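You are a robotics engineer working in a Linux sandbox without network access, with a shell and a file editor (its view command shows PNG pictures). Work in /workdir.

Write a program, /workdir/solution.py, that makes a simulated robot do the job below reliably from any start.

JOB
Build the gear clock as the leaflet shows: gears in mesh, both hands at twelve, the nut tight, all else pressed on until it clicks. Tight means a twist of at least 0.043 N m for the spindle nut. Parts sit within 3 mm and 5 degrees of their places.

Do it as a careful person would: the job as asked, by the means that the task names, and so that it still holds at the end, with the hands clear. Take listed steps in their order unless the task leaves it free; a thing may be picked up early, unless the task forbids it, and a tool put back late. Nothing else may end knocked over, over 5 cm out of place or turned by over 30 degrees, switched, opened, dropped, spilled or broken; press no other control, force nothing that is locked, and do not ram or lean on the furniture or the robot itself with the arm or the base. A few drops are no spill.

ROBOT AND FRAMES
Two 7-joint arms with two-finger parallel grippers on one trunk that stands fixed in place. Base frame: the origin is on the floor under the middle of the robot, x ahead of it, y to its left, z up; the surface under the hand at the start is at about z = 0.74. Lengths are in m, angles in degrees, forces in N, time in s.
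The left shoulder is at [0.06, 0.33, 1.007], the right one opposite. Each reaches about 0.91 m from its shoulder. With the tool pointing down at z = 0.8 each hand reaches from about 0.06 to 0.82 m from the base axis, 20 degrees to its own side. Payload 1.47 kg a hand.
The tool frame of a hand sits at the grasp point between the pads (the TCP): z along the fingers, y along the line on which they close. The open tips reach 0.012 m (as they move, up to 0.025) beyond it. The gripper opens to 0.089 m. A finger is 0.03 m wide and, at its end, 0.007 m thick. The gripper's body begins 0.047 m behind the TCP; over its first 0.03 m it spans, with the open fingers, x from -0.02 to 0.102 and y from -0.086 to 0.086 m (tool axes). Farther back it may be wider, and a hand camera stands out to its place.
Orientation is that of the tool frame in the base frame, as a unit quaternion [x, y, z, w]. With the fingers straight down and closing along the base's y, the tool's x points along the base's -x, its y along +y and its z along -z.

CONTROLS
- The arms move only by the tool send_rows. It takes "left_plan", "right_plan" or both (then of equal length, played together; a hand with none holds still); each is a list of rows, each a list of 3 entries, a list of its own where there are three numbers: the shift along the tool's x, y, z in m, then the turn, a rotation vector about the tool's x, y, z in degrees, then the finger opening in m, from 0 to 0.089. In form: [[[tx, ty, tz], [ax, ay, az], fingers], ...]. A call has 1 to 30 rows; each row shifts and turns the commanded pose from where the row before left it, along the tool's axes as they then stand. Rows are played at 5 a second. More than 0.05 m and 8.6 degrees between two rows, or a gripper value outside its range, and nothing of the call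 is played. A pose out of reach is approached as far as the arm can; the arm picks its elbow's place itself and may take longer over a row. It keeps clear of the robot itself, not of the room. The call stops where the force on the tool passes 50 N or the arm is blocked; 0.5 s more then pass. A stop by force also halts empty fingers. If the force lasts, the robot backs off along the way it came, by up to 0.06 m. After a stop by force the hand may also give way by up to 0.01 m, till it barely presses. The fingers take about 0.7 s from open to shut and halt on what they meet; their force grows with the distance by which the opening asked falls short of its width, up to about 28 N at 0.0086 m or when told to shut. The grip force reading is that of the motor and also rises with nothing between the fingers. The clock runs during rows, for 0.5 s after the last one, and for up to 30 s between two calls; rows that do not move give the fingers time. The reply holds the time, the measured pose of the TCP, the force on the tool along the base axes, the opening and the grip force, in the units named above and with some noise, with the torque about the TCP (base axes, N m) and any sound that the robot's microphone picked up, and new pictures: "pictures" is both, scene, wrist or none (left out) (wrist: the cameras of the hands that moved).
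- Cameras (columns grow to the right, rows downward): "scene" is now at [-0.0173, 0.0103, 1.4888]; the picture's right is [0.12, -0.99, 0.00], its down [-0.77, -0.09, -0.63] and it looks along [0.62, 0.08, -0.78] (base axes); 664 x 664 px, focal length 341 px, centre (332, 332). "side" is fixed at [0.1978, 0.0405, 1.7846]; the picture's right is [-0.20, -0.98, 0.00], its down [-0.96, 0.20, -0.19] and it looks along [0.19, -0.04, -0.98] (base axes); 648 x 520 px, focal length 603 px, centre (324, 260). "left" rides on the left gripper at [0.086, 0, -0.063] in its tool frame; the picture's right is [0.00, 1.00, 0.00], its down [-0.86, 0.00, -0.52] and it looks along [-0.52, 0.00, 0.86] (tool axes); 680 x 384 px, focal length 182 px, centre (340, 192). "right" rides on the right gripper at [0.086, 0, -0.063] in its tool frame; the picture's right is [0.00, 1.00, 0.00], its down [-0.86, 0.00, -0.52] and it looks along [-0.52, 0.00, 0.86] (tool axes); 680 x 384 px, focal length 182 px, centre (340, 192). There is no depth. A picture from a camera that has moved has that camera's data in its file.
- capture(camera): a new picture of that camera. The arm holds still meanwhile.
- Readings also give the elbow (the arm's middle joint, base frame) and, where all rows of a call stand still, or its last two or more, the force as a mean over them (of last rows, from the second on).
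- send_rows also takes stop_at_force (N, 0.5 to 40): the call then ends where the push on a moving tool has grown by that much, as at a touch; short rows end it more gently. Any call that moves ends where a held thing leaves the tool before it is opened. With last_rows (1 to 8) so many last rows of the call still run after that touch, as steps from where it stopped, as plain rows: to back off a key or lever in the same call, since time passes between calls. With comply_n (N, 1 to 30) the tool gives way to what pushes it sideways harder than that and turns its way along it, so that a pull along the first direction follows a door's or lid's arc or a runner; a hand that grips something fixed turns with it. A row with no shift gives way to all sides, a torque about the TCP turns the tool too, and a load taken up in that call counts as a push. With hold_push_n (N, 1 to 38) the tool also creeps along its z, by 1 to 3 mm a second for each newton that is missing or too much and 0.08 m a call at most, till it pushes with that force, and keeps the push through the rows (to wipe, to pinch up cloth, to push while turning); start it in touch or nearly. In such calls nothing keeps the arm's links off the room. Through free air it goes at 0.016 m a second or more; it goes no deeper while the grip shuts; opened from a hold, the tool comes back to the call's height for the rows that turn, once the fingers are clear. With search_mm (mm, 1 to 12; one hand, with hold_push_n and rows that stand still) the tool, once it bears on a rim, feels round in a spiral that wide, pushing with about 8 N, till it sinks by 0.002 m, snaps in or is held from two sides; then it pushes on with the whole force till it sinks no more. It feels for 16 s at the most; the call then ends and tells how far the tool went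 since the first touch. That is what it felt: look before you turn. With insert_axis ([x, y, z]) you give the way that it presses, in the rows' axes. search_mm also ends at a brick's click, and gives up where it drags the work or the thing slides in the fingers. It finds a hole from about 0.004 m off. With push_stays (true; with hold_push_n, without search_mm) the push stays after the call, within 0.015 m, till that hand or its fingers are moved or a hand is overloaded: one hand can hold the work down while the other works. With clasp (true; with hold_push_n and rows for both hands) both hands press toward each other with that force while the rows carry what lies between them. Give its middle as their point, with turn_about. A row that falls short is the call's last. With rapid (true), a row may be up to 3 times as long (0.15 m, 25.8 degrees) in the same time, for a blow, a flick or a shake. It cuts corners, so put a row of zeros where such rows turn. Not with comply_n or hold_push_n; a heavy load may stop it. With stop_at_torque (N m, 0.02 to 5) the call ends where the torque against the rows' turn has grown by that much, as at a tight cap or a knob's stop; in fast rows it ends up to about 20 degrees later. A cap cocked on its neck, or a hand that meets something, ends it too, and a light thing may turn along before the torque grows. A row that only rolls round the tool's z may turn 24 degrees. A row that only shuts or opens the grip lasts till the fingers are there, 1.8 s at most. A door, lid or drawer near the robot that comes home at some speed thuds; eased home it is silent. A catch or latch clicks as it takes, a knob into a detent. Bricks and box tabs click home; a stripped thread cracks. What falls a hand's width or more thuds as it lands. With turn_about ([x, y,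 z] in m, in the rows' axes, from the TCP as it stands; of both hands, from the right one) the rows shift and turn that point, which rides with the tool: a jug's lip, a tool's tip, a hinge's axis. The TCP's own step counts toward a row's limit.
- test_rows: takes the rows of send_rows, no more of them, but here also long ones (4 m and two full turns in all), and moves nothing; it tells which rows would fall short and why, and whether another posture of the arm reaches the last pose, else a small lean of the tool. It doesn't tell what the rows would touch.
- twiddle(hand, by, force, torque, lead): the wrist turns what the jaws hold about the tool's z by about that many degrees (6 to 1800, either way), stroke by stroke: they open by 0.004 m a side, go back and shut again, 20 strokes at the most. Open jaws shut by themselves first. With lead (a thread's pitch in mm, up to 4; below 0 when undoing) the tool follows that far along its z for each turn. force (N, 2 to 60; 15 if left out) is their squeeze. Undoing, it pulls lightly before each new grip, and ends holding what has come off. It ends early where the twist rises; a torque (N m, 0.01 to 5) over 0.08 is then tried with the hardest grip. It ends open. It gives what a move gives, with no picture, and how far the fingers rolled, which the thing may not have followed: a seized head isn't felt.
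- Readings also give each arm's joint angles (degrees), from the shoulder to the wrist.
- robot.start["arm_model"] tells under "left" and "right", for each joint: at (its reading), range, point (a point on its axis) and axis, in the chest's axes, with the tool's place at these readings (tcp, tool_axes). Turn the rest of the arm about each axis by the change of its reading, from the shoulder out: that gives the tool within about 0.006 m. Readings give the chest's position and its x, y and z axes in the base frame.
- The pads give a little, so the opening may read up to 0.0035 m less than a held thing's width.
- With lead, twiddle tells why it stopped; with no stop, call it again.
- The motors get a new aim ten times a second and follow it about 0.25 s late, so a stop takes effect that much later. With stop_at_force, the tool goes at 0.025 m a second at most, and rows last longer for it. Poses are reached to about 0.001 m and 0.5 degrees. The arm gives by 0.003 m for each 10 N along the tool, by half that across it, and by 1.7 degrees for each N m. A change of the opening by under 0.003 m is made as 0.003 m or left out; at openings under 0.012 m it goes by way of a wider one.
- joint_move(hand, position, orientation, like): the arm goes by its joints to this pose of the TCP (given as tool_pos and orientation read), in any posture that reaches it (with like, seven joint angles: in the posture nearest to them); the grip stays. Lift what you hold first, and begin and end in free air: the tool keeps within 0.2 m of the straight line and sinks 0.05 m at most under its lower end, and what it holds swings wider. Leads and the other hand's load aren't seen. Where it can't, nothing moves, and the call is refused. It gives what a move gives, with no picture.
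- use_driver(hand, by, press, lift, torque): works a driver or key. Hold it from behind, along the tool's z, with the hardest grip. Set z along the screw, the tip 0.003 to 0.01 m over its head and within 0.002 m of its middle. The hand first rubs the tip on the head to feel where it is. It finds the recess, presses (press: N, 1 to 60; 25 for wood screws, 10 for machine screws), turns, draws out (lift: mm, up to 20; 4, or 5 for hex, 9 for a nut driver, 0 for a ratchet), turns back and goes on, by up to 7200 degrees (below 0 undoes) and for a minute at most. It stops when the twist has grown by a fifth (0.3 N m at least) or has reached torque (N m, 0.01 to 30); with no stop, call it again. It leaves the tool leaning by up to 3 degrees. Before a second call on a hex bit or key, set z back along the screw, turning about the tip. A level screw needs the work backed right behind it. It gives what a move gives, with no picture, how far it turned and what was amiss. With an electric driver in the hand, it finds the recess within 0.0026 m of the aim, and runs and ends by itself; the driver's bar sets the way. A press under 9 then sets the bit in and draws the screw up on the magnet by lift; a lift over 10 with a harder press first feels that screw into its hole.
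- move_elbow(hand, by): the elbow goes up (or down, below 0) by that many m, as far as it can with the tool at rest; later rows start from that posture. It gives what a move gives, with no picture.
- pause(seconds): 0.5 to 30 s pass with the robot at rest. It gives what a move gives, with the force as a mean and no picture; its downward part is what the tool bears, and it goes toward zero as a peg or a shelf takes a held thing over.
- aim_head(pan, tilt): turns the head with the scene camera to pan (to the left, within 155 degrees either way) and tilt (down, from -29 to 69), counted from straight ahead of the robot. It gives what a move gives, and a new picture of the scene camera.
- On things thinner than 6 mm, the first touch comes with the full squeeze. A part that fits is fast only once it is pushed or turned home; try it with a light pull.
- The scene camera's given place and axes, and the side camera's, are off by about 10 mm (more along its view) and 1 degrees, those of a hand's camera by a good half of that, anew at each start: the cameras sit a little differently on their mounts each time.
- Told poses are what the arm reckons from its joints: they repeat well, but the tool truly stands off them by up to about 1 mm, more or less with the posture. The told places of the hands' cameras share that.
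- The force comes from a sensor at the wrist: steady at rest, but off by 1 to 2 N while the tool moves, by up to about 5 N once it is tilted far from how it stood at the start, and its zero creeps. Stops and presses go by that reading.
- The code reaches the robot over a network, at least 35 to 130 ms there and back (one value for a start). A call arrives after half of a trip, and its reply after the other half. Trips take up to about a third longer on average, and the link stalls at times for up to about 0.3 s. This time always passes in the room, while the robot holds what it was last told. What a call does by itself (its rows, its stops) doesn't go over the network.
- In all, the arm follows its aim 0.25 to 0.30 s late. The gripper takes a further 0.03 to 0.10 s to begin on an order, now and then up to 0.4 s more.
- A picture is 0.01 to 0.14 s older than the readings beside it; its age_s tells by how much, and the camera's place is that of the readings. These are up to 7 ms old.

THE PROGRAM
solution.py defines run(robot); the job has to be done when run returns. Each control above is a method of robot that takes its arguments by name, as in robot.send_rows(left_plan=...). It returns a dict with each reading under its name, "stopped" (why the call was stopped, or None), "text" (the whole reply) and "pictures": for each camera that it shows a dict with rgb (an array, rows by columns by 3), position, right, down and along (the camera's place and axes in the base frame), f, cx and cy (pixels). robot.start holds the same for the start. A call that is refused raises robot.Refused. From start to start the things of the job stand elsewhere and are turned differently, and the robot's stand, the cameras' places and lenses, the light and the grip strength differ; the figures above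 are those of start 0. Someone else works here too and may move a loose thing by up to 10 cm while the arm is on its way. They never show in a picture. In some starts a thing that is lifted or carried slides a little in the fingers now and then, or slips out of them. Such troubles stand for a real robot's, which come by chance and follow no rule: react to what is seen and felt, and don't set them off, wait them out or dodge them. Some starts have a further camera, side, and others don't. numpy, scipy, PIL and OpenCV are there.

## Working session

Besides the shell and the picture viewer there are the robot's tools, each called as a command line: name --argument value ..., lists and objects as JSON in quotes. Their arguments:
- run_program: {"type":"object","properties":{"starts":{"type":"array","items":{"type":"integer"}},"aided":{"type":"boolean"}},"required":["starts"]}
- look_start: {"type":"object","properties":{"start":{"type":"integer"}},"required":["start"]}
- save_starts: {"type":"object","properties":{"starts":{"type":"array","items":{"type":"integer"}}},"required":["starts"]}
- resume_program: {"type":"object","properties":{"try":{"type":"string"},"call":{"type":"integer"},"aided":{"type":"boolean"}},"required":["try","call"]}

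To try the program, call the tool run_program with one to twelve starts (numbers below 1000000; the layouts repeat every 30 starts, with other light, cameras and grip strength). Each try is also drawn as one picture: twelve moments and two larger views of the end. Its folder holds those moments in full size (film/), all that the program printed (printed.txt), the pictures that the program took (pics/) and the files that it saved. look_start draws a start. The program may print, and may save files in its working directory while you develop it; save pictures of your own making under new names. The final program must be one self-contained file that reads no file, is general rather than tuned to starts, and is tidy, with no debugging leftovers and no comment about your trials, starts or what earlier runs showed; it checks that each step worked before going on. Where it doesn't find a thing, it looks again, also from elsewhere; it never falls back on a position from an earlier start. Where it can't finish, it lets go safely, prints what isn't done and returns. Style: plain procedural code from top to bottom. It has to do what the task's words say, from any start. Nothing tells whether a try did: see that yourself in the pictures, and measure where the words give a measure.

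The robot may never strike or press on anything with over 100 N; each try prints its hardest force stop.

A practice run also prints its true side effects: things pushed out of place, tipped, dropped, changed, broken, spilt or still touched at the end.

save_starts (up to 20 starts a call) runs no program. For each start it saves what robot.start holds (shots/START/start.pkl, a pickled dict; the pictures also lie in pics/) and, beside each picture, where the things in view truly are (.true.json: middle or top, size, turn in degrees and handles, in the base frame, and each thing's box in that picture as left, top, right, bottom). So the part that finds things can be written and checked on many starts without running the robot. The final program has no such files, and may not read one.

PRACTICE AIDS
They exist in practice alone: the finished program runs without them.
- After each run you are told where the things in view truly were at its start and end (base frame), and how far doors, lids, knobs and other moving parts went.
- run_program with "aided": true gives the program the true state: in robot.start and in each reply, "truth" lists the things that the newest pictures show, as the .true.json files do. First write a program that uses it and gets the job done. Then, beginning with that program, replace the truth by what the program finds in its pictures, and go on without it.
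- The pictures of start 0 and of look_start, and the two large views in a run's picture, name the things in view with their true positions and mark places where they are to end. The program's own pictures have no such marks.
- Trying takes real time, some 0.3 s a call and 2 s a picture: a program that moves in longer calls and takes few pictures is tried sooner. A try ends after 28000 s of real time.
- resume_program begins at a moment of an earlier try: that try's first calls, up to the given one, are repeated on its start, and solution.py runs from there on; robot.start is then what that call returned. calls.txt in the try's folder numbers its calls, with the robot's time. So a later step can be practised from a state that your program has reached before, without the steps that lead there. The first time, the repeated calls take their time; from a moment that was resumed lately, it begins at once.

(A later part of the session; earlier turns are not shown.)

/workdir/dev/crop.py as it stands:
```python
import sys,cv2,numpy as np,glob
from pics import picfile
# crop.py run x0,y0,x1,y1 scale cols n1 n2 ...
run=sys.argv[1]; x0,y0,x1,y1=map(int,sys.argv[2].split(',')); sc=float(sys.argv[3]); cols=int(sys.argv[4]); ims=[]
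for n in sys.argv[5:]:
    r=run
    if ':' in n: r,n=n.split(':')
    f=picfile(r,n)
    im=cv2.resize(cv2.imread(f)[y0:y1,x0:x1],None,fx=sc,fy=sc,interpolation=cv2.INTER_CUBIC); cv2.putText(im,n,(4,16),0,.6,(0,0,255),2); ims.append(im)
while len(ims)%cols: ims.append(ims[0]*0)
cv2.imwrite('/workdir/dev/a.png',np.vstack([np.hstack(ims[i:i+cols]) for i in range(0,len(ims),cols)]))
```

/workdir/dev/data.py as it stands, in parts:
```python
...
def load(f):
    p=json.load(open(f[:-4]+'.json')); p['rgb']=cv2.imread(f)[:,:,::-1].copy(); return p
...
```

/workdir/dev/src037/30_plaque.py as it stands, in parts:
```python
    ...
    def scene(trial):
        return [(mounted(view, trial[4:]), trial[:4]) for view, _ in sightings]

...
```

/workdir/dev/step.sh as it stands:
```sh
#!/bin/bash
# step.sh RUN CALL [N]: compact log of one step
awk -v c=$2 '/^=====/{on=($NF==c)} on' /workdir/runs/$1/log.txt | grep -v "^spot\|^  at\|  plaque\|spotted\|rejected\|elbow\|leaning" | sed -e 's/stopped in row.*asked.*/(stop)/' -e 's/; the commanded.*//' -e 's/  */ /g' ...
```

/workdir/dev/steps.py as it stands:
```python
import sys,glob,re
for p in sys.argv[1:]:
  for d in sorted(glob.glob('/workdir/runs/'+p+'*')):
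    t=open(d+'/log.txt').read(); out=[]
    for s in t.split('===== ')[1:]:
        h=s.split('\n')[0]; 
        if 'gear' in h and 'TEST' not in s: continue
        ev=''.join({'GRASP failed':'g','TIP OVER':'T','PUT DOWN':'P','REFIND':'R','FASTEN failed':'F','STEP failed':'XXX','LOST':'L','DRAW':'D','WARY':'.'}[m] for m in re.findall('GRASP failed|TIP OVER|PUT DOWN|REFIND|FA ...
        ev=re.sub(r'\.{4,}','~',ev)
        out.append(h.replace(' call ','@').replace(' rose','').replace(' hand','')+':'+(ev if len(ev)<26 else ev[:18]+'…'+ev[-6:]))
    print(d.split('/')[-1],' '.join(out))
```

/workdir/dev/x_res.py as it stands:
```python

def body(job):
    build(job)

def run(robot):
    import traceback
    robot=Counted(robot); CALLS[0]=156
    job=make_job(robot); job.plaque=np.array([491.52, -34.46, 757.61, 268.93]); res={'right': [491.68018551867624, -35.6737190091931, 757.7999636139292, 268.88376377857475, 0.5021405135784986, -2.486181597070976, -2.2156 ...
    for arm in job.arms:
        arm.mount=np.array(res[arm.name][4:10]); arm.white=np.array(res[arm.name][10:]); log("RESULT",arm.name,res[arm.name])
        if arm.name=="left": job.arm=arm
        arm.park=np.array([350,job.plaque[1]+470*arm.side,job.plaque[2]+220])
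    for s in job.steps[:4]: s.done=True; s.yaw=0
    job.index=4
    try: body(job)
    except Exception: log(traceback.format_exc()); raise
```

```bash
cd /workdir; python3 dev/steps.py 036; cat dev/chk.py; cat dev/pics.py; cat dev/res.py
```

```text
036_start20 cap@172:L cap@231:.L cap@285:.LgggPgggggTgPRL.ggg~XXX cap@623:~XXX pearl@710:LPgRPgRPgggRPRPRPR…gggXXX pearl@1293:.LPRL.RPRPRLTRPTPg…gggXXX pearl@1864:.ggggggggggggggggg…gggXXX pearl@2106:.ggggggggggggggggg…gggXXX hour@2341:LRLgggggg~gggggg~g…g~gXXX minute@2926:Lggg~ggg~g~ggggg..…gggXXX nut@3938:LRPLPgRL~ggggggggg…gggXXX cream@4367:LgggRPgggPLTgggggg…gggXXX pink@4768:LPPTTTRL...TTRL.RP…PRPXXX brown@5401:LPTRPRPRPRPRPRPRPR…gggXXX teal@6151:LgTgTPPgTTRL..RPRP…gggXXX
036_start22 cap@150:LPT cap@230:.L cap@284:.LPPT cap@385:.LgPT pearl@481:L pearl@553:.ggggggLPT pearl@708:.ggggPPTLT pearl@878:.gPLgggR hour@1033:LF~XXX minute@1289:Lgggggggggggg~XXX nut@1741:Lgggggg...PgTTgggg…gTgXXX cream@2072:LgTgggggggggTggTgg…gggXXX pink@2359:gL~RFgRRRRF..RRRRR…gggXXX brown@3467:.g.g.g.gg.g.g.g.gg…g.gXXX teal@4123:.g.ggggggggggggggg…gggXXX
036_start27 cap@269:LPPT cap@375:.L cap@428:.L. cap@495:.gggggg~gggggg~ggg…gggXXX pearl@963:L pearl@1026:.LggggPggggggggggg…gggXXX pearl@1328:.LPgggggggggggg.RR…PgPXXX pearl@1672:.ggggTggPggPgPgggg…gPgXXX hour@1973:Lgggggg.g.g.g.g.g~…ggPXXX minute@2421:gggggPg~XXX nut@2650:LggggRFgggPggggggg….ggXXX cream@2950:Lggggggggggggggggg…gggXXX pink@3243:LTggggggggggggTggP…gggXXX brown@3583:L...Tggggggggggggg…gggXXX teal@3849:Lggggggggggggggggg…gggXXX
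036_start28 cap@154:Lggggggg.g cap@312:.Lggggggggggggggggg. cap@626:...ggggggggggg.TTL…gggXXX cap@974:.ggggggggggg.ggggg…gggXXX pearl@1380:LPPT pearl@1500:.LgPTTPT pearl@1656:.Lg pearl@1725:.TTPTL hour@1876:Lgg minute@1981:L. nut@2094:LT cream@2290:Lggggggggggggggggg…gggXXX pink@2645:gL brown@2731:Lggggggggggggggggg…~ggXXX teal@3114:Lggggggggggggggggg…gggXXX
036_start29 cap@194:L cap@253:.L.T cap@337:.LPT cap@426:.L pearl@485:LPT pearl@584:.Lgggggg. pearl@729:.LgggggggggTRPgggg….ggXXX pearl@1290:..gggggg.g.g.g...P…gggXXX hour@1757:L~XXX minute@1934:LRPggg...ggg~gRPRP…g.gXXX nut@2753:~XXX cream@2863:PPgggggTgTgPggggPg…gggXXX pink@3176:~g.ggggggggggggggg…gggXXX brown@3680:PggggLRPPRP.TTRPRP…PLPXXX teal@4315:LgPggP~XXX
import sys,re; sys.path.insert(0,'/workdir/dev')
for f in ('10_head','15_parts','20_pictures','30_plaque','40_find'): exec(open(f'/workdir/src/{f}.py').read())
from data import *
from pics import picfile
np.set_printoptions(suppress=True, linewidth=220, precision=2)
def log(*a): print(*a)
def result(run,h):
    l=[l for l in open(f'/workdir/runs/{run}/log.txt') if l.startswith('RESULT '+h)][-1]
    return np.array(eval(l[l.index('['):]))
def getview(run,n):
    f=picfile(run,n); h=f[:-4].split('_')[-1]; r=result(run,h)
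    v=make_view(load(f),r[4:10]); t=open(f'/workdir/runs/{run}/log.txt').read()
    m=re.search(r"\[pic %d \w+\]\n  at (\[.*?\])"%int(n),t)
    if m:
        a=eval(m.group(1).replace('np.float64','')); hide_fingers(v,np.array(a[:3]),spin(a[3])@DOWN,a[4]); v['at']=np.array(a)
    v['white']=r[10:]; v['plaque']=r[:4]
    return v
def overlay(v,items,box=(200,90,480,290),sc=2.3,mask=True):
    x0,y0,x1,y1=box
    im=np.clip(v['rgb'],0,255)[:,:,::-1].copy()
    if mask: im[v['shown']<.5]+=[0,40,0]
    im=cv2.resize(np.clip(im[y0:y1,x0:x1],0,255).astype('u1'),None,fx=sc,fy=sc,interpolation=cv2.INTER_CUBIC)
    for o,p in items:
        for q in drawn(v,o,np.array(p,float))[1]: cv2.circle(im,tuple(((q-[x0,y0]+.5)*sc).astype(int).tolist()),1,(0,0,255),-1)
    return im
def sheet(ims,cols):
    while len(ims)%cols: ims.append(ims[0]*0)
    cv2.imwrite('/workdir/dev/a.png',np.vstack([np.hstack(ims[i:i+cols]) for i in range(0,len(ims),cols)]))
import glob,re
def picfile(run,n):
    """file of the picture that the log names [pic n ...]"""
    tags=re.findall(r'\[pic (\d+) (\w+)\]',open(f'/workdir/runs/{run}/log.txt').read())
    cam=[c for k,c in tags if int(k)==int(n)][0]; same=[int(k) for k,c in tags if c==cam]
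    fs=sorted((f for f in glob.glob(f'/workdir/runs/{run}/pics/*_{cam}.png') if '/000_' not in f),key=lambda f:int(f.split('/')[-1].split('_')[0]))
    return fs[same.index(int(n))]
"""res.py RUN CALL [body.py]: builds a solution.py that goes on from that call of that run."""
import sys,re,subprocess,numpy as np,os
run,call=sys.argv[1],int(sys.argv[2]); L=open(f'/workdir/runs/{run}/log.txt').read().splitlines()
res={}; plaque=None; idx=-1; arm='left'
for l in L:
    m=re.match(r'  \[pic (\d+) (\w+)',l)
    if m:
        if int(m.group(1))>call: break
        arm=m.group(2)
    if l.startswith('====='):
        if int(l.split()[-1])>call: break
        idx+=1
    if l.startswith('RESULT'): res[l.split()[1]]=eval(l[l.index('['):])
    if l.startswith('  plaque') and float(l.split()[-1])>25: plaque=[float(x) for x in re.search(r'\[(.*?)\]',l).group(1).split()]
body=open(sys.argv[3]).read() if len(sys.argv)>3 else 'def body(job):\n    build(job)\n'
open('/workdir/dev/x_res.py','w').write(f'''
{body}
def run(robot):
    import traceback
    robot=Counted(robot); CALLS[0]={call}
    job=make_job(robot); job.plaque=np.array({plaque}); res={res}
    for arm in job.arms:
        arm.mount=np.array(res[arm.name][4:10]); arm.white=np.array(res[arm.name][10:]); log("RESULT",arm.name,res[arm.name])
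        if arm.name=="{arm}": job.arm=arm
        arm.park=np.array([350,job.plaque[1]+470*arm.side,job.plaque[2]+220])
    for s in job.steps[:{idx}]: s.done=True; s.yaw=0
    job.index={idx}
    try: body(job)
    except Exception: log(traceback.format_exc()); raise
''')
os.chdir('/workdir'); subprocess.run(['python3','build.py','dev/x_res.py']); print('step',idx,arm,plaque)
```

```bash
cd /workdir; W=200 dev/step.sh 036_start27 495 5; echo; W=200 dev/step.sh 036_start28 154 9; echo;  W=200 dev/step.sh 036_start28 312 9; echo; W=200 dev/step.sh 036_start29 584 8; echo;  W=200 dev/step.sh 036_start29 729 12; echo; W=200 dev/step.sh 036_start20 285 12
```

```text
===== cap call 495| survey (0, 270) left WARY
501  identify [485.43 97.98 739. -89.06] 0.5 62| felt 12.1 yaw 90.39 shift -10.5 X
509  identify [485.24 98.01 739. 269. ] 0.55 62| felt 12.3 yaw 70.39 shift -10.5 X
517  identify [485.51 97.83 739. -89.62] 0.56 62| felt 15.0 yaw 0.38 shift 10.5 X
525  identify [485.41 97.88 739. -89.88] 0.54 62| felt 12.2 yaw 91.38 shift -10.5| grip 0.0 [ -10.02 0.6 -39.2 -181.09] [485.41 97.88 745. ] X

===== cap call 154| survey (0, 270) left | felt -0.57 yaw 50.89 shift 0| grip 12.8 [ 0.03 0.6 -27.6 -51.03] [477.31 433.44 744.8 ]|TEST DROP cap [413.9 82.9 833.5]|LOST 0.0 [413.9 82.9 833.5]
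178  identify [420.87 133.78 739.37 0. ] 0.37 0| felt 11.73 yaw 12.47 shift 0 X
186  identify [420.76 133.76 739.37 0. ] 0.32 0| felt 11.73 yaw 65.46 shift 0 X
194  identify [420.78 133.81 739.37 0. ] 0.33 0| felt 11.93 yaw 110.46 shift 0 X
202  identify [420.68 133.75 739.37 0. ] 0.35 0| felt 11.83 yaw 11.45 shift 0| grip 0.0 [ -0.81 0.6 -38.53 -11.36] [420.68 133.75 745.37] X
213  identify [420.59 133.88 739.37 0. ] 0.43 0| felt 11.63 yaw 64.46 shift 0| grip 0.0 [ -0.06 0.6 -38.53 -64.52] [420.59 133.88 745.37] X
224  identify [420.79 133.81 739.37 0. ] 0.38 0| felt 11.73 yaw 110.46 shift 0| grip 0.0 [ 0.27 0.6 -38.43 -110.36] [420.79 133.81 745.37] X
243  identify [420.67 133.83 739.37 0. ] 0.41 0| felt 11.73 yaw 12.46 shift 0 X
 survey (0, 270) left WARY

===== cap call 312| survey (0, 270) left WARY
318  identify [451.6 354.41 739.53 -0. ] 0.62 0| felt -0.63 yaw 42.57 shift 0| grip 12.8 [ -0.31 0.6 -27.9 -42.71] [451.63 354.43 744.9 ]|TEST DROP cap [375.2 66.8 832.1]|LOST 0.0 [375.2 66.8 832.1]
338  identify [421.07 133.86 739.53 0. ] 0.43 0| felt 11.47 yaw 13.49 shift 0 X
346  identify [420.84 133.74 739.53 0. ] 0.34 0| felt 11.27 yaw 66.46 shift 0 X
354  identify [420.84 133.81 739.53 0. ] 0.43 0| felt 11.67 yaw 110.47 shift 0 X
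362  identify [420.65 133.81 739.53 0. ] 0.32 0| felt 11.37 yaw 11.46 shift 0| grip 0.0 [ -0.49 0.6 -38.27 -11.36] [420.65 133.81 745.53] X
373  identify [420.8 133.59 739.53 0. ] 0.34 0| felt 11.47 yaw 62.44 shift 0| grip 0.0 [ 0.08 0.6 -38.27 -62.42] [420.8 133.59 745.53] X
384  identify [420.79 133.81 739.53 0. ] 0.33 0| felt 11.57 yaw 110.46 shift 0| grip 0.0 [ 0.73 0.6 -38.27 -110.52] [420.79 133.81 745.53] X
403  identify [420.79 133.79 739.53 0. ] 0.33 0| felt 11.57 yaw 12.46 shift 0 X

===== pearl call 584| survey (0, -270) right WARY
591  identify [ 461.89 -238.49 745.1 0. ] 0.78 0| felt 0.3 yaw -28.17 shift 0| grip 11.8 [ -0.06 0.6 -27.5 28.13] [ 461.87 -238.48 745.4 ]|TEST DROP pearl [ 519.6 -102.3 832.1]|LOST 0.0 [ 519.6 -102.3
611  identify none [510.16 -68.63 751.8 235.91] 0.11
615  identify [ 516.01 -170.3 745.1 0. ] 0.58 0| felt 12.6 yaw -23.7 shift 0 X
623  identify [ 516.26 -170.69 739.1 160.69] 0.6 62| felt 5.3 yaw -108.75 shift -10.5| grip 0.0 [-10.72 0.6 -32.2 269.5 ] [ 516.26 -170.69 745.1 ] X
634  identify [ 523.44 -171.33 739.1 167.81] 0.52 62| felt 5.6 yaw -78.1 shift -10.5| grip 0.0 [-10.58 0.6 -32.8 245.79] [ 523.44 -171.33 745.1 ] X
645  identify [ 527.28 -172.24 739.1 161.96] 0.57 62| felt 12.6 yaw -18.34 shift 0| grip 0.0 [ -0.11 0.6 -39.2 180.38] [ 527.28 -172.24 745.1 ] X
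656  identify [ 527.49 -172.18 739.1 162.25] 0.61 62| felt 5.2 yaw -108.35 shift -10.5| grip 0.0 [-10.27 0.6 -32.2 270.48] [ 527.49 -172.18 745.1 ] X

===== pearl call 729| survey (0, -270) right WARY
735  identify [ 450.58 -394.68 745.26 0. ] 0.78 0| felt -0.06 yaw -52.4 shift 0| grip 11.8 [ -0.38 0.6 -27.8 52.21] [ 450.58 -394.68 745.2 ]|TEST DROP pearl [ 465.6 -285.8 832.9]|LOST 0.0 [ 465.6 -285
755  identify [ 534.44 -172.57 739.26 166.53] 0.68 62| felt 5.44 yaw -103.64 shift -10.5 X
763  identify [ 534.01 -172.47 739.26 169.06] 0.68 62| felt 12.24 yaw -68.62 shift -10.5 X
771  identify [ 534.27 -172.6 739.26 168.64] 0.68 62| felt 12.54 yaw -12.64 shift 10.5 X
779  identify [ 534.15 -172.52 739.26 169.68] 0.68 62| felt 5.24 yaw -106.63 shift -10.5| grip 0.0 [ -9.94 0.6 -32.14 276.51] [ 534.15 -172.52 745.26] X
790  identify [ 534.17 -172.41 739.26 166.08] 0.7 62| felt 5.24 yaw -78.62 shift -10.5| grip 0.0 [-10.04 0.6 -31.84 244.88] [ 534.17 -172.41 745.26] X
801  identify [ 534.06 -172.7 739.26 168.39] 0.68 62| felt 12.44 yaw -11.64 shift 10.5| grip 0.0 [ 10.55 0.6 -39.24 180.1 ] [ 534.06 -172.7 745.26] X
816  identify [ 530.74 -133.83 757.96 0. ] 0.28 72| felt 5.14 yaw -83.38 shift 10.5 X
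824  identify [ 530.7 -133.79 762.96 0. ] 0.28 72| felt 5.04 yaw -40.37 shift -10.5| grip 0.0 [ -9.93 0.6 -31.84 40.39] [ 530.7 -133.79 757.96] X
835  identify [ 530.67 -133.83 762.96 0. ] 0.24 72| felt 4.94 yaw -120.37 shift -10.5| grip 0.0 [-10.75 0.6 -31.74 120.25] [ 530.67 -133.83 757.96] X
846  identify [ 531.01 -133.27 751.96 -0. ] 0.26 72| felt 5.14 yaw -80.33 shift 10.5| grip 15.9 [ 10.71 0.6 -32.04 80.34] [ 531.01 -133.27 757.96]| !! pop None|TIP OVER [525.01 -5.49 760.26] -89.67 [-

===== cap call 285| survey (0, 270) left WARY
291  identify [443.99 284.59 745.51 0. ] 0.61 0| felt -0.51 yaw 27.26 shift 0| grip 12.8 [ -0.8 0.6 -27.6 -27.07] [443.96 284.57 745. ]|TEST DROP cap [ 466.2 -125.8 833.7]|LOST 0.0 [ 466.2 -125.8 833.
311  identify [ 493.78 -119.19 758.21 -20.01] 0.38 62| felt 4.59 yaw -25.0 shift -10.5 X
319  identify [ 494.72 -119.54 758.21 -21.15] 0.44 62| felt 25.09 yaw 65.04 shift 0 X
327  identify [ 494.29 -119.62 758.21 -19.8 ] 0.41 62| felt 25.99 yaw -0.99 shift 10.5 X
335  identify [ 494.56 -119.82 758.21 -20.62] 0.49 62| felt 4.69 yaw -23.99 shift -10.5| grip 14.7 [ -9.39 0.6 -31.99 3.62] [ 494.56 -119.82 758.21]|PUT DOWN [562.84 -51.59 760.51] 48.18
349  identify [565.02 -50.3 760.51 46.46] 0.26 62| felt 24.39 yaw 45.02 shift 10.5 X
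357  identify [564.98 -50.66 760.51 46.28] 0.29 62| felt 23.99 yaw -15.01 shift 0 X
365  identify [564.94 -50.47 760.51 47.23] 0.23 62| felt 20.59 yaw 67.0 shift 10.5 X
373  identify [564.85 -50.51 760.51 46.59] 0.29 62| felt 24.09 yaw 44.99 shift 10.5 X
381  identify [565.14 -50.49 760.51 46.79] 0.3 62| felt 23.89 yaw -16.99 shift 0 X
389  identify none [565.23 -50.2 765.51 42.84] 0.25
```

```bash
cd /workdir/dev; python3 crop.py 036_start27 170,0,510,270 1.4 4 501 036_start28:178 036_start29:615 036_start29:755 036_start29:816 036_start20:311 036_start20:349 036_start22:1060 2>&1 | tail -1; grep -n "pic 10[3-9][0-9]" ../runs/036_start22/log.txt | head -20
```

```text
IndexError: list index out of range
746:  [pic 1037 right]
750:  [pic 1039 right]
758:  [pic 1055 left]
762:  [pic 1059 left]
767:  [pic 1070 left]
772:  [pic 1078 left]
778:  [pic 1086 left]
```

```bash
cd /workdir/dev; python3 crop.py 036_start27 170,0,510,270 1.4 4 501 036_start28:178 036_start29:615 036_start29:755 036_start29:816 036_start20:311 036_start20:349 036_start22:1059 2>&1 | tail -1
```

```text
(no output)
```

View /workdir/dev/a.png

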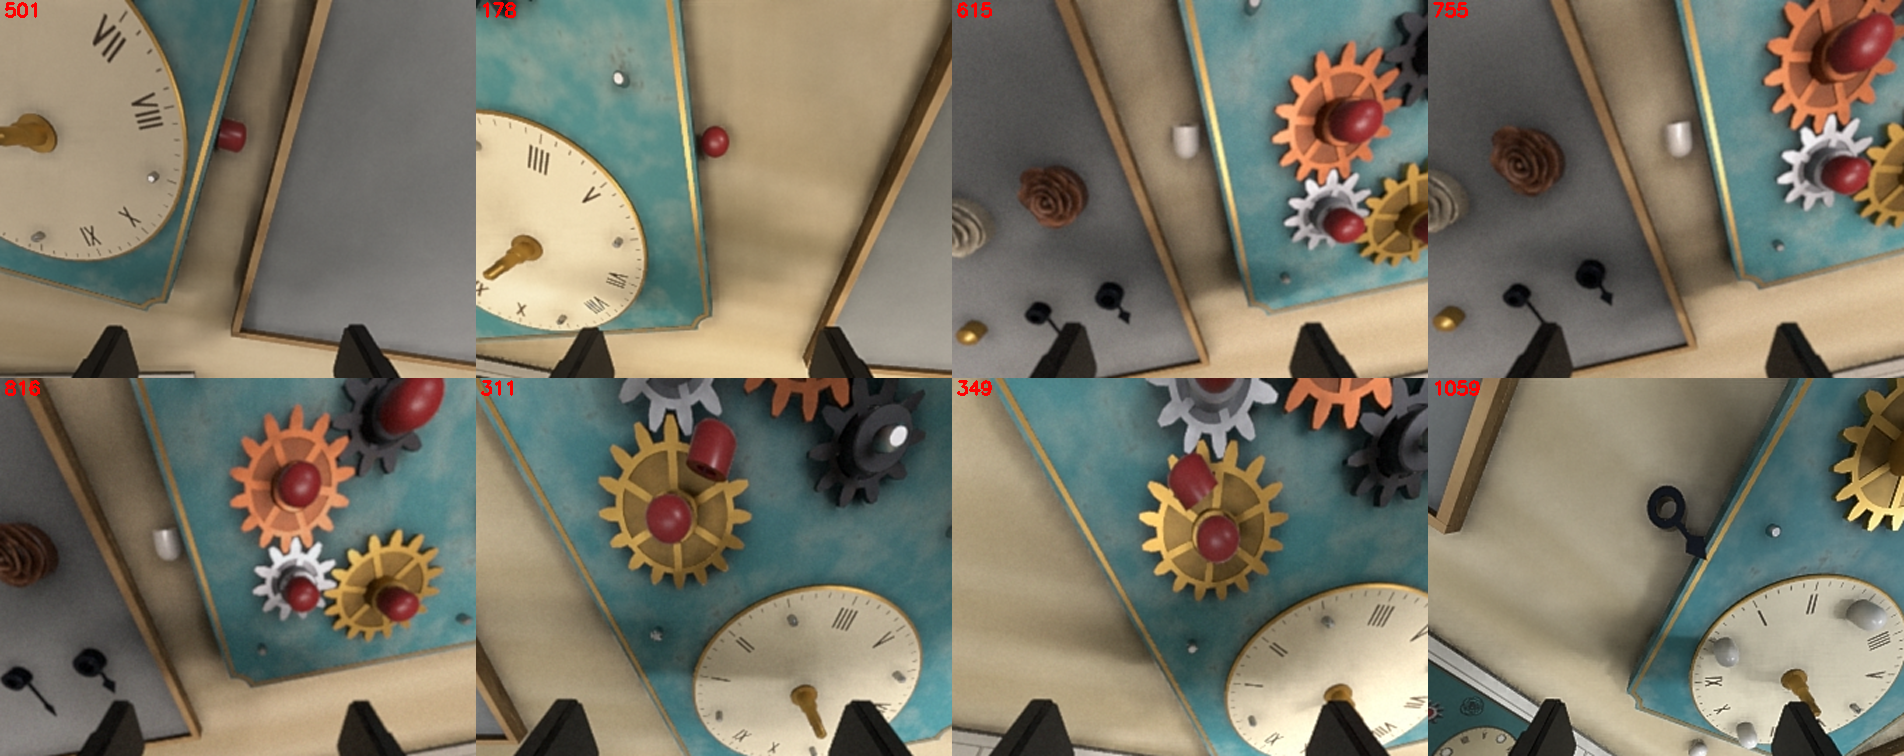

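```bash
cd /workdir; for a in "036_start27 1026 5" "036_start22 553 8" "036_start22 708 6" "036_start22 1289 4" "036_start22 1741 4" "036_start22 2072 5" "036_start28 2290 4" "036_start28 2731 3" "036_start28 3114 4" "036_start27 1973 3" "036_start29 1757 3"; do W=170 dev/step.sh $a; echo; done
```

```text
===== pearl call 1026| survey (0, -270) right WARY
1032  identify [ 402.91 -245.01 745.21 0. ] 0.81 0| felt -0.21 yaw -29.08 shift 0| grip 11.9 [ 0.04 0.6 -28.3 28.96] [ 402.92 -245.02 745. ]|TEST DROP pearl [479.3 -56.9 
1052  identify [495.69 -98.47 757.91 51.53] 0.57 62| felt 14.39 yaw -39.01 shift 10.5 X
1060  identify [495.51 -98.05 751.91 57.06] 0.58 62| felt 14.49 yaw -107.96 shift 0 X
1068  identify [495.08 -98.94 757.91 51.96] 0.51 62| felt 22.79 yaw -67.03 shift 10.5 X

===== pearl call 553| survey (0, -270) right WARY
560  identify [ 514.61 -174.59 749.82 -71.06] 0.83 62| felt 14.58 yaw -71.13 shift 10.5 X
568  identify [ 514.67 -174.59 749.82 -70.79] 0.83 62| felt 18.58 yaw -1.13 shift -10.5 X
576  identify [ 514.72 -174.43 749.82 -70.53] 0.83 62| felt 18.78 yaw -53.11 shift 10.5 X
584  identify [ 514.83 -174.4 749.82 -69.95] 0.83 62| felt 17.58 yaw -86.11 shift 10.5 X
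592  identify [ 514.68 -174.42 749.82 -70.04] 0.83 62| felt 19.78 yaw -1.11 shift 0 X
600  identify [ 514.71 -174.59 749.82 -70.23] 0.83 62| felt 17.88 yaw -58.13 shift 10.5 X
612  identify [ 451.16 -248.6 744.82 0. ] 0.82 0| felt 0.18 yaw -25.25 shift 0| grip 12.1 [ -0.46 0.6 -28.2 25.07] [ 451.14 -248.59 745. ]|TEST DROP pearl [ 482.6 -144.5 

===== pearl call 708| survey (0, -270) right WARY| go short left [ 578.4 -125.32 833.19] [ 577.8 -126.6 836. ] [ 0.18 -0.18 -0.11] [22.6, 59.2, 37.6, 57.1, -33.
717  identify [ 515.45 -173.17 745.49 -70.89] 0.85 62| felt 7.11 yaw 19.15 shift -10.5 X
725  identify [ 515.35 -173.02 745.49 -70.42] 0.85 62| felt 11.81 yaw 109.15 shift -10.5 X
733  identify [ 515.37 -173.18 745.49 -70.09] 0.84 62| felt 13.41 yaw 50.14 shift 0 X
741  identify [ 515.67 -173.32 745.49 -70.67] 0.84 62| felt 6.81 yaw 19.16 shift -10.5| grip 0.0 [-10.63 0.6 -35.41 -89.79] [ 515.67 -173.32 745.49] X
752  identify [ 516.58 -172.58 745.49 -69.76] 0.83 62| felt -0.89 yaw 110.25 shift -10.5| grip 11.7 [ -10.4 0.6 -27.4 -179.97] [ 516.61 -172.54 744.6 ]|PUT DOWN [557.66 9

===== minute hand call 1289| survey (0, -270) right | felt 0.46 yaw -22.4 shift 0| grip 12.8 [ -0.16 0.6 -28.3 22.5 ] [ 571.48 -196.57 745.2 ]|TEST DROP minute hand [596.
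1314  identify [594.61 58.46 753.74 -15.8 ] 0.26 0| felt 6.46 yaw 97.07 shift 0 X
1322  identify [594.45 58.14 753.74 -15.37] 0.27 0| felt 11.36 yaw 52.04 shift 0 X
1330  identify [594.27 58.41 753.74 -15.6 ] 0.27 0| felt 6.36 yaw 97.05 shift 0| grip 0.0 [ 1.74 0.6 -38.56 -112.5 ] [594.27 58.41 759.74] X

===== nut call 1741| survey (0, -270) right | felt 0.36 yaw -46.19 shift 0| grip 14.1 [ -0.21 0.6 -27.6 46.41] [ 573.3 -250.32 745.1 ]|TEST DROP nut [ 582.6 -102.7 832.6]
1768  identify [ 515.06 -138.06 749.74 3.95] 0.43 62| felt 19.96 yaw 3.19 shift 10.5 X
1776  identify [ 515.42 -138. 744.74 5.58] 0.45 62| felt 17.66 yaw 95.22 shift 10.5 X
1784  identify [ 515.15 -138.13 749.74 4.82] 0.42 62| felt 20.46 yaw 23.2 shift 10.5 X

===== cream rose call 2072| survey (0, 60) left | survey (0, -270) right | felt 1.04 yaw -46.66 shift 0| grip 27.3 [ -0.45 0.6 -32.22 46.67] [ 504.3 -199.26 745.78]|TEST 
2098  identify [ 493.7 -169.67 744.74 0. ] 0.9 72| felt 12.94 yaw -13.71 shift 10.5 X
2106  identify [ 493.96 -169.58 744.74 0. ] 0.89 72| felt 1.17 yaw -102.71 shift 10.5| grip 27.9 [ 10.79 0.6 -27.48 102.5 ] [ 493.83 -169.52 745.92]|TIP OVER [575.19 49.7
2123  identify [575.29 57.7 764.74 -50.05] 0.32 62| felt 0.24 yaw -49.04 shift 10.5| grip 0.0 [ 10.61 0.6 -27.22 -1.27] [575.26 57.71 759.98] X
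2134  identify [576.02 59.81 764.74 -49.3 ] 0.3 62| felt 4.37 yaw 10.07 shift 0| grip 0.0 [ -0.15 0.6 -30.46 -59.05] [576.02 59.81 759.74] X

===== cream rose call 2290| survey (0, -270) right | felt 0.12 yaw -29.18 shift 0| grip 28.0 [ 0.23 0.6 -32.27 29.07] [ 406.02 -198.34 745.83]|TEST DROP cream rose [454.1
2314  identify [454.98 1.36 760.72 241.94] 0.28 62| felt 2.78 yaw -28.01 shift 0| grip 0.0 [ -0.23 0.6 -27.8 270.07] [454.79 1.79 763.5 ] X
2325  identify none [462.06 9.24 765.72 0. ] 0.14
2333  identify [456.91 0.33 754.72 242.36] 0.3 62| felt 0.48 yaw -118.23 shift 0| grip 0.0 [ -0.23 0.6 -27.8 360.35] [456.9 0.41 761.2 ] X

===== brown rose call 2731| survey (0, -270) right | felt 0.77 yaw -23.3 shift 0| grip 28.4 [ 0.39 0.6 -31.6 23.32] [ 405.73 -140.34 745.9 ]|TEST DROP brown rose [355.3 -
2755  identify [384.72 -85.58 739.12 0. ] 0.37 0| felt 5.91 yaw -67.03 shift 0 X
2763  identify [384.54 -85.67 739.12 -0. ] 0.32 0| felt 12.91 yaw -89.03 shift 0 X

===== teal rose call 3114| survey (-90, 170) left | survey (0, 60) left | survey (0, -270) right | felt 0.84 yaw -38.3 shift 0| grip 27.6 [ 0.46 0.6 -32.03 38.28] [ 420.1
3142  identify [479.47 -34.3 751.82 -74.26] 0.31 62| felt 3.21 yaw 15.18 shift 10.5 X
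3150  identify [480.25 -34.24 751.82 -75.08] 0.34 62| felt 3.24 yaw -90.86 shift 10.5| grip 0.0 [ 10.25 0.6 -29.88 15.73] [480.25 -34.24 757.82] X
3161  identify [484.72 -32.96 751.82 -74.82] 0.32 62| felt 3.41 yaw -65.03 shift 0| grip 0.0 [ 0.3 0.6 -29.98 -9.98] [484.72 -32.96 757.82] X

===== hour hand call 1973| survey (0, -270) right | felt -6.51 yaw -22.29 shift 0| grip 15.7 [ -0.4 0.6 -29.1 22.5] [ 522.42 -244.91 744.7 ]|TEST DROP hour hand [ 501.2 -
1996  identify [ 511.34 -165.98 745.21 -9.26] 0.62 0| felt -11.31 yaw -32.03 shift 0 X
2004  identify [ 511.49 -166.4 745.21 -9.04] 0.62 0| felt -10.31 yaw -77.08 shift 0 X

===== hour hand call 1757| survey (0, -270) right | survey (0, 60) left | survey (0, 270) left | survey (0, -60) left | survey (-90, 170) left | survey (-90, -170) left |
1812  identify none [ 565.28 196.66 754.26 -163.85] 0.0
1820  identify none [ 489.61 208.54 757.96 -164.16] 0.01
```

```bash
cd /workdir/dev; python3 crop.py 036_start27 200,0,480,230 1.35 5 1052 036_start22:560 036_start22:1314 036_start22:1768 036_start22:2098 036_start22:2123 036_start28:2314 036_start28:2755 036_start28:3142 1996 2>&1 | tail -1; grep -n "pic 17[6-9][0-9]" ../runs/036_start29/log.txt | head -8;  grep "TEST DROP hour" ../runs/036_start29/log.txt
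```

```text
1716:  [pic 1760 right]
1719:  [pic 1763 left]
1722:  [pic 1765 left]
1725:  [pic 1767 left]
1728:  [pic 1769 left]
1731:  [pic 1771 left]
1734:  [pic 1773 left]
1737:  [pic 1776 right]
TEST DROP hour hand [528.  173.2 833.5]
```

View /workdir/dev/a.png

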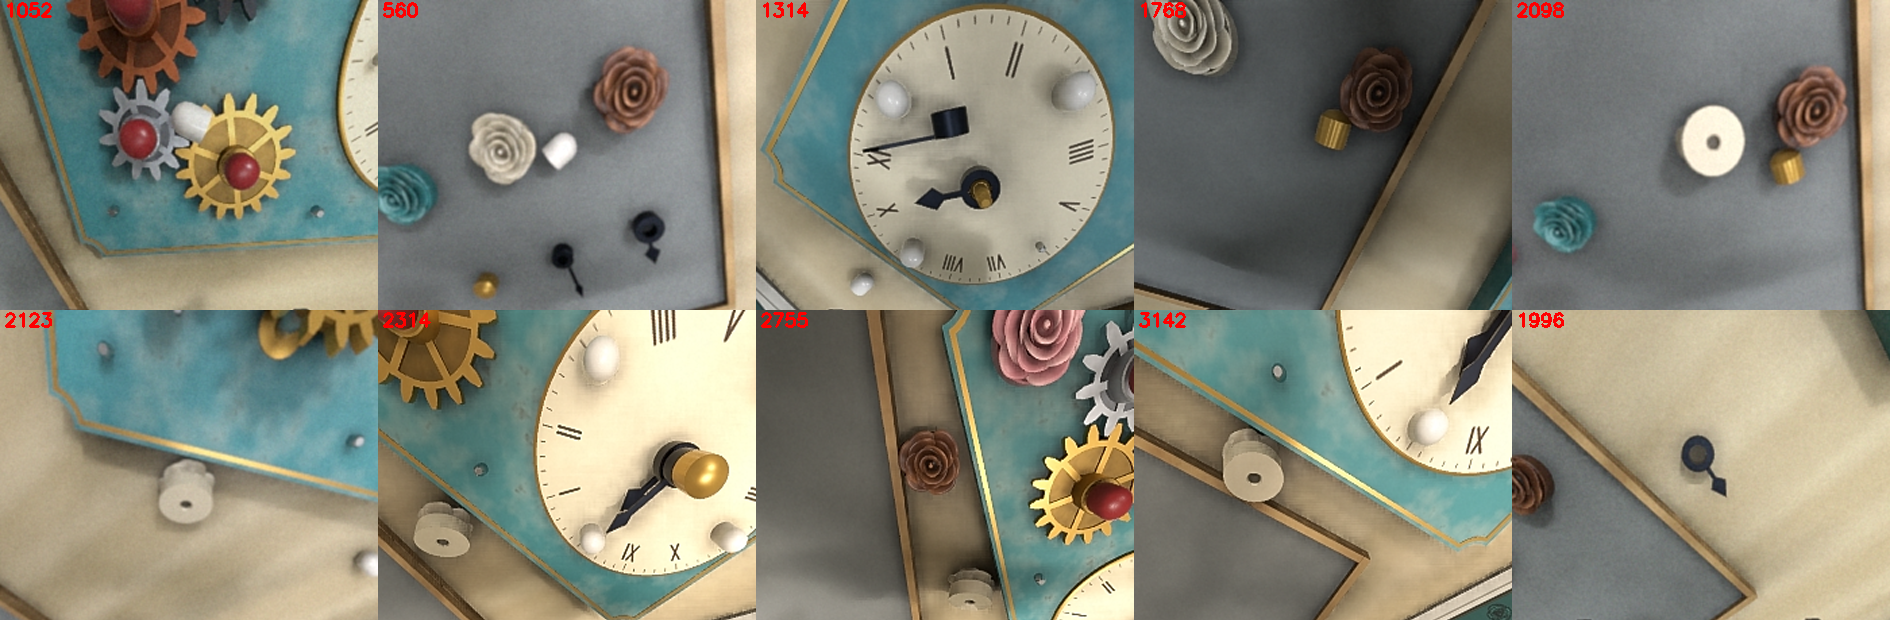

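```bash
cd /workdir; cat dev/ed.py; ls shots | head -3; python3 - <<'E'
import json,glob
f=glob.glob('/workdir/shots/0/pics/*scene.true.json')+glob.glob('/workdir/shots/0/*scene*.true.json')
d=json.load(open(f[0])); 
for t in (d if isinstance(d,list) else d.get('things',d)): print(str(t)[:200])
E
```

```text
def sub(f,a,b):
    s=open(f).read(); assert s.count(a)==1,(f,s.count(a),a)
    open(f,'w').write(s.replace(a,b))
def between(f,a,b,new):
    s=open(f).read(); i=s.index(a); j=s.index(b,i) if b else len(s)
    open(f,'w').write(s[:i]+new+s[j:])
0
1
10
{'name': 'clock plaque', 'centre': [0.419, 0.086, 0.764], 'size': [0.25, 0.17, 0.049], 'yaw': 174.0, 'tilt': 0, 'foot_top_z': [0.74, 0.789], 'box': [277, 339, 367, 441]}
{'name': 'brass gear', 'centre': [0.368, 0.277, 0.752], 'size': [0.053, 0.053, 0.013], 'yaw': 22.0, 'tilt': 0, 'foot_top_z': [0.746, 0.759], 'box': [233, 386, 255, 406]}
{'name': 'silver gear', 'centre': [0.366, 0.357, 0.752], 'size': [0.038, 0.038, 0.013], 'yaw': -13.0, 'tilt': 0, 'foot_top_z': [0.746, 0.759], 'box': [203, 386, 220, 400]}
{'name': 'copper gear', 'centre': [0.448, 0.359, 0.752], 'size': [0.047, 0.046, 0.013], 'yaw': 8.0, 'tilt': 0, 'foot_top_z': [0.746, 0.759], 'box': [212, 357, 231, 373]}
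{'name': 'black gear', 'centre': [0.45, 0.277, 0.752], 'size': [0.035, 0.034, 0.013], 'yaw': -20.0, 'tilt': 0, 'foot_top_z': [0.746, 0.759], 'box': [246, 361, 260, 373]}
{'name': 'red axle cap', 'centre': [0.35, 0.427, 0.752], 'size': [0.013, 0.013, 0.012], 'yaw': -90.0, 'tilt': 0, 'foot_top_z': [0.746, 0.758], 'box': [177, 392, 184, 398]}
{'name': 'red axle cap', 'centre': [0.396, 0.427, 0.752], 'size': [0.013, 0.013, 0.012], 'yaw': -90.0, 'tilt': 0, 'foot_top_z': [0.746, 0.758], 'box': [185, 375, 191, 382]}
{'name': 'red axle cap', 'centre': [0.442, 0.427, 0.752], 'size': [0.013, 0.013, 0.012], 'yaw': -90.0, 'tilt': 0, 'foot_top_z': [0.746, 0.758]}
{'name': 'red axle cap', 'centre': [0.488, 0.427, 0.752], 'size': [0.013, 0.013, 0.012], 'yaw': -90.0, 'tilt': 0, 'foot_top_z': [0.746, 0.758]}
{'name': 'hour pearl', 'centre': [0.366, -0.136, 0.753], 'size': [0.012, 0.012, 0.014], 'yaw': -97.0, 'tilt': 0, 'foot_top_z': [0.746, 0.76], 'box': [415, 412, 421, 418]}
{'name': 'hour pearl', 'centre': [0.36, -0.188, 0.753], 'size': [0.012, 0.012, 0.014], 'yaw': -97.0, 'tilt': 0, 'foot_top_z': [0.746, 0.76], 'box': [437, 417, 444, 423]}
{'name': 'hour pearl', 'centre': [0.354, -0.239, 0.753], 'size': [0.012, 0.012, 0.014], 'yaw': -97.0, 'tilt': 0, 'foot_top_z': [0.746, 0.76], 'box': [460, 422, 467, 428]}
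{'name': 'hour pearl', 'centre': [0.348, -0.291, 0.753], 'size': [0.012, 0.012, 0.014], 'yaw': -97.0, 'tilt': 0, 'foot_top_z': [0.746, 0.76], 'box': [484, 427, 491, 434]}
{'name': 'cream rose stud', 'centre': [0.413, -0.196, 0.756], 'size': [0.029, 0.029, 0.021], 'yaw': -97.0, 'tilt': 0, 'foot_top_z': [0.746, 0.766], 'box': [436, 393, 449, 406]}
{'name': 'pink rose stud', 'centre': [0.4, -0.311, 0.756], 'size': [0.029, 0.029, 0.021], 'yaw': -97.0, 'tilt': 0, 'foot_top_z': [0.746, 0.766], 'box': [486, 403, 500, 416]}
{'name': 'brown rose stud', 'centre': [0.42, -0.138, 0.756], 'size': [0.029, 0.029, 0.021], 'yaw': -97.0, 'tilt': 0, 'foot_top_z': [0.746, 0.766], 'box': [412, 388, 424, 400]}
```

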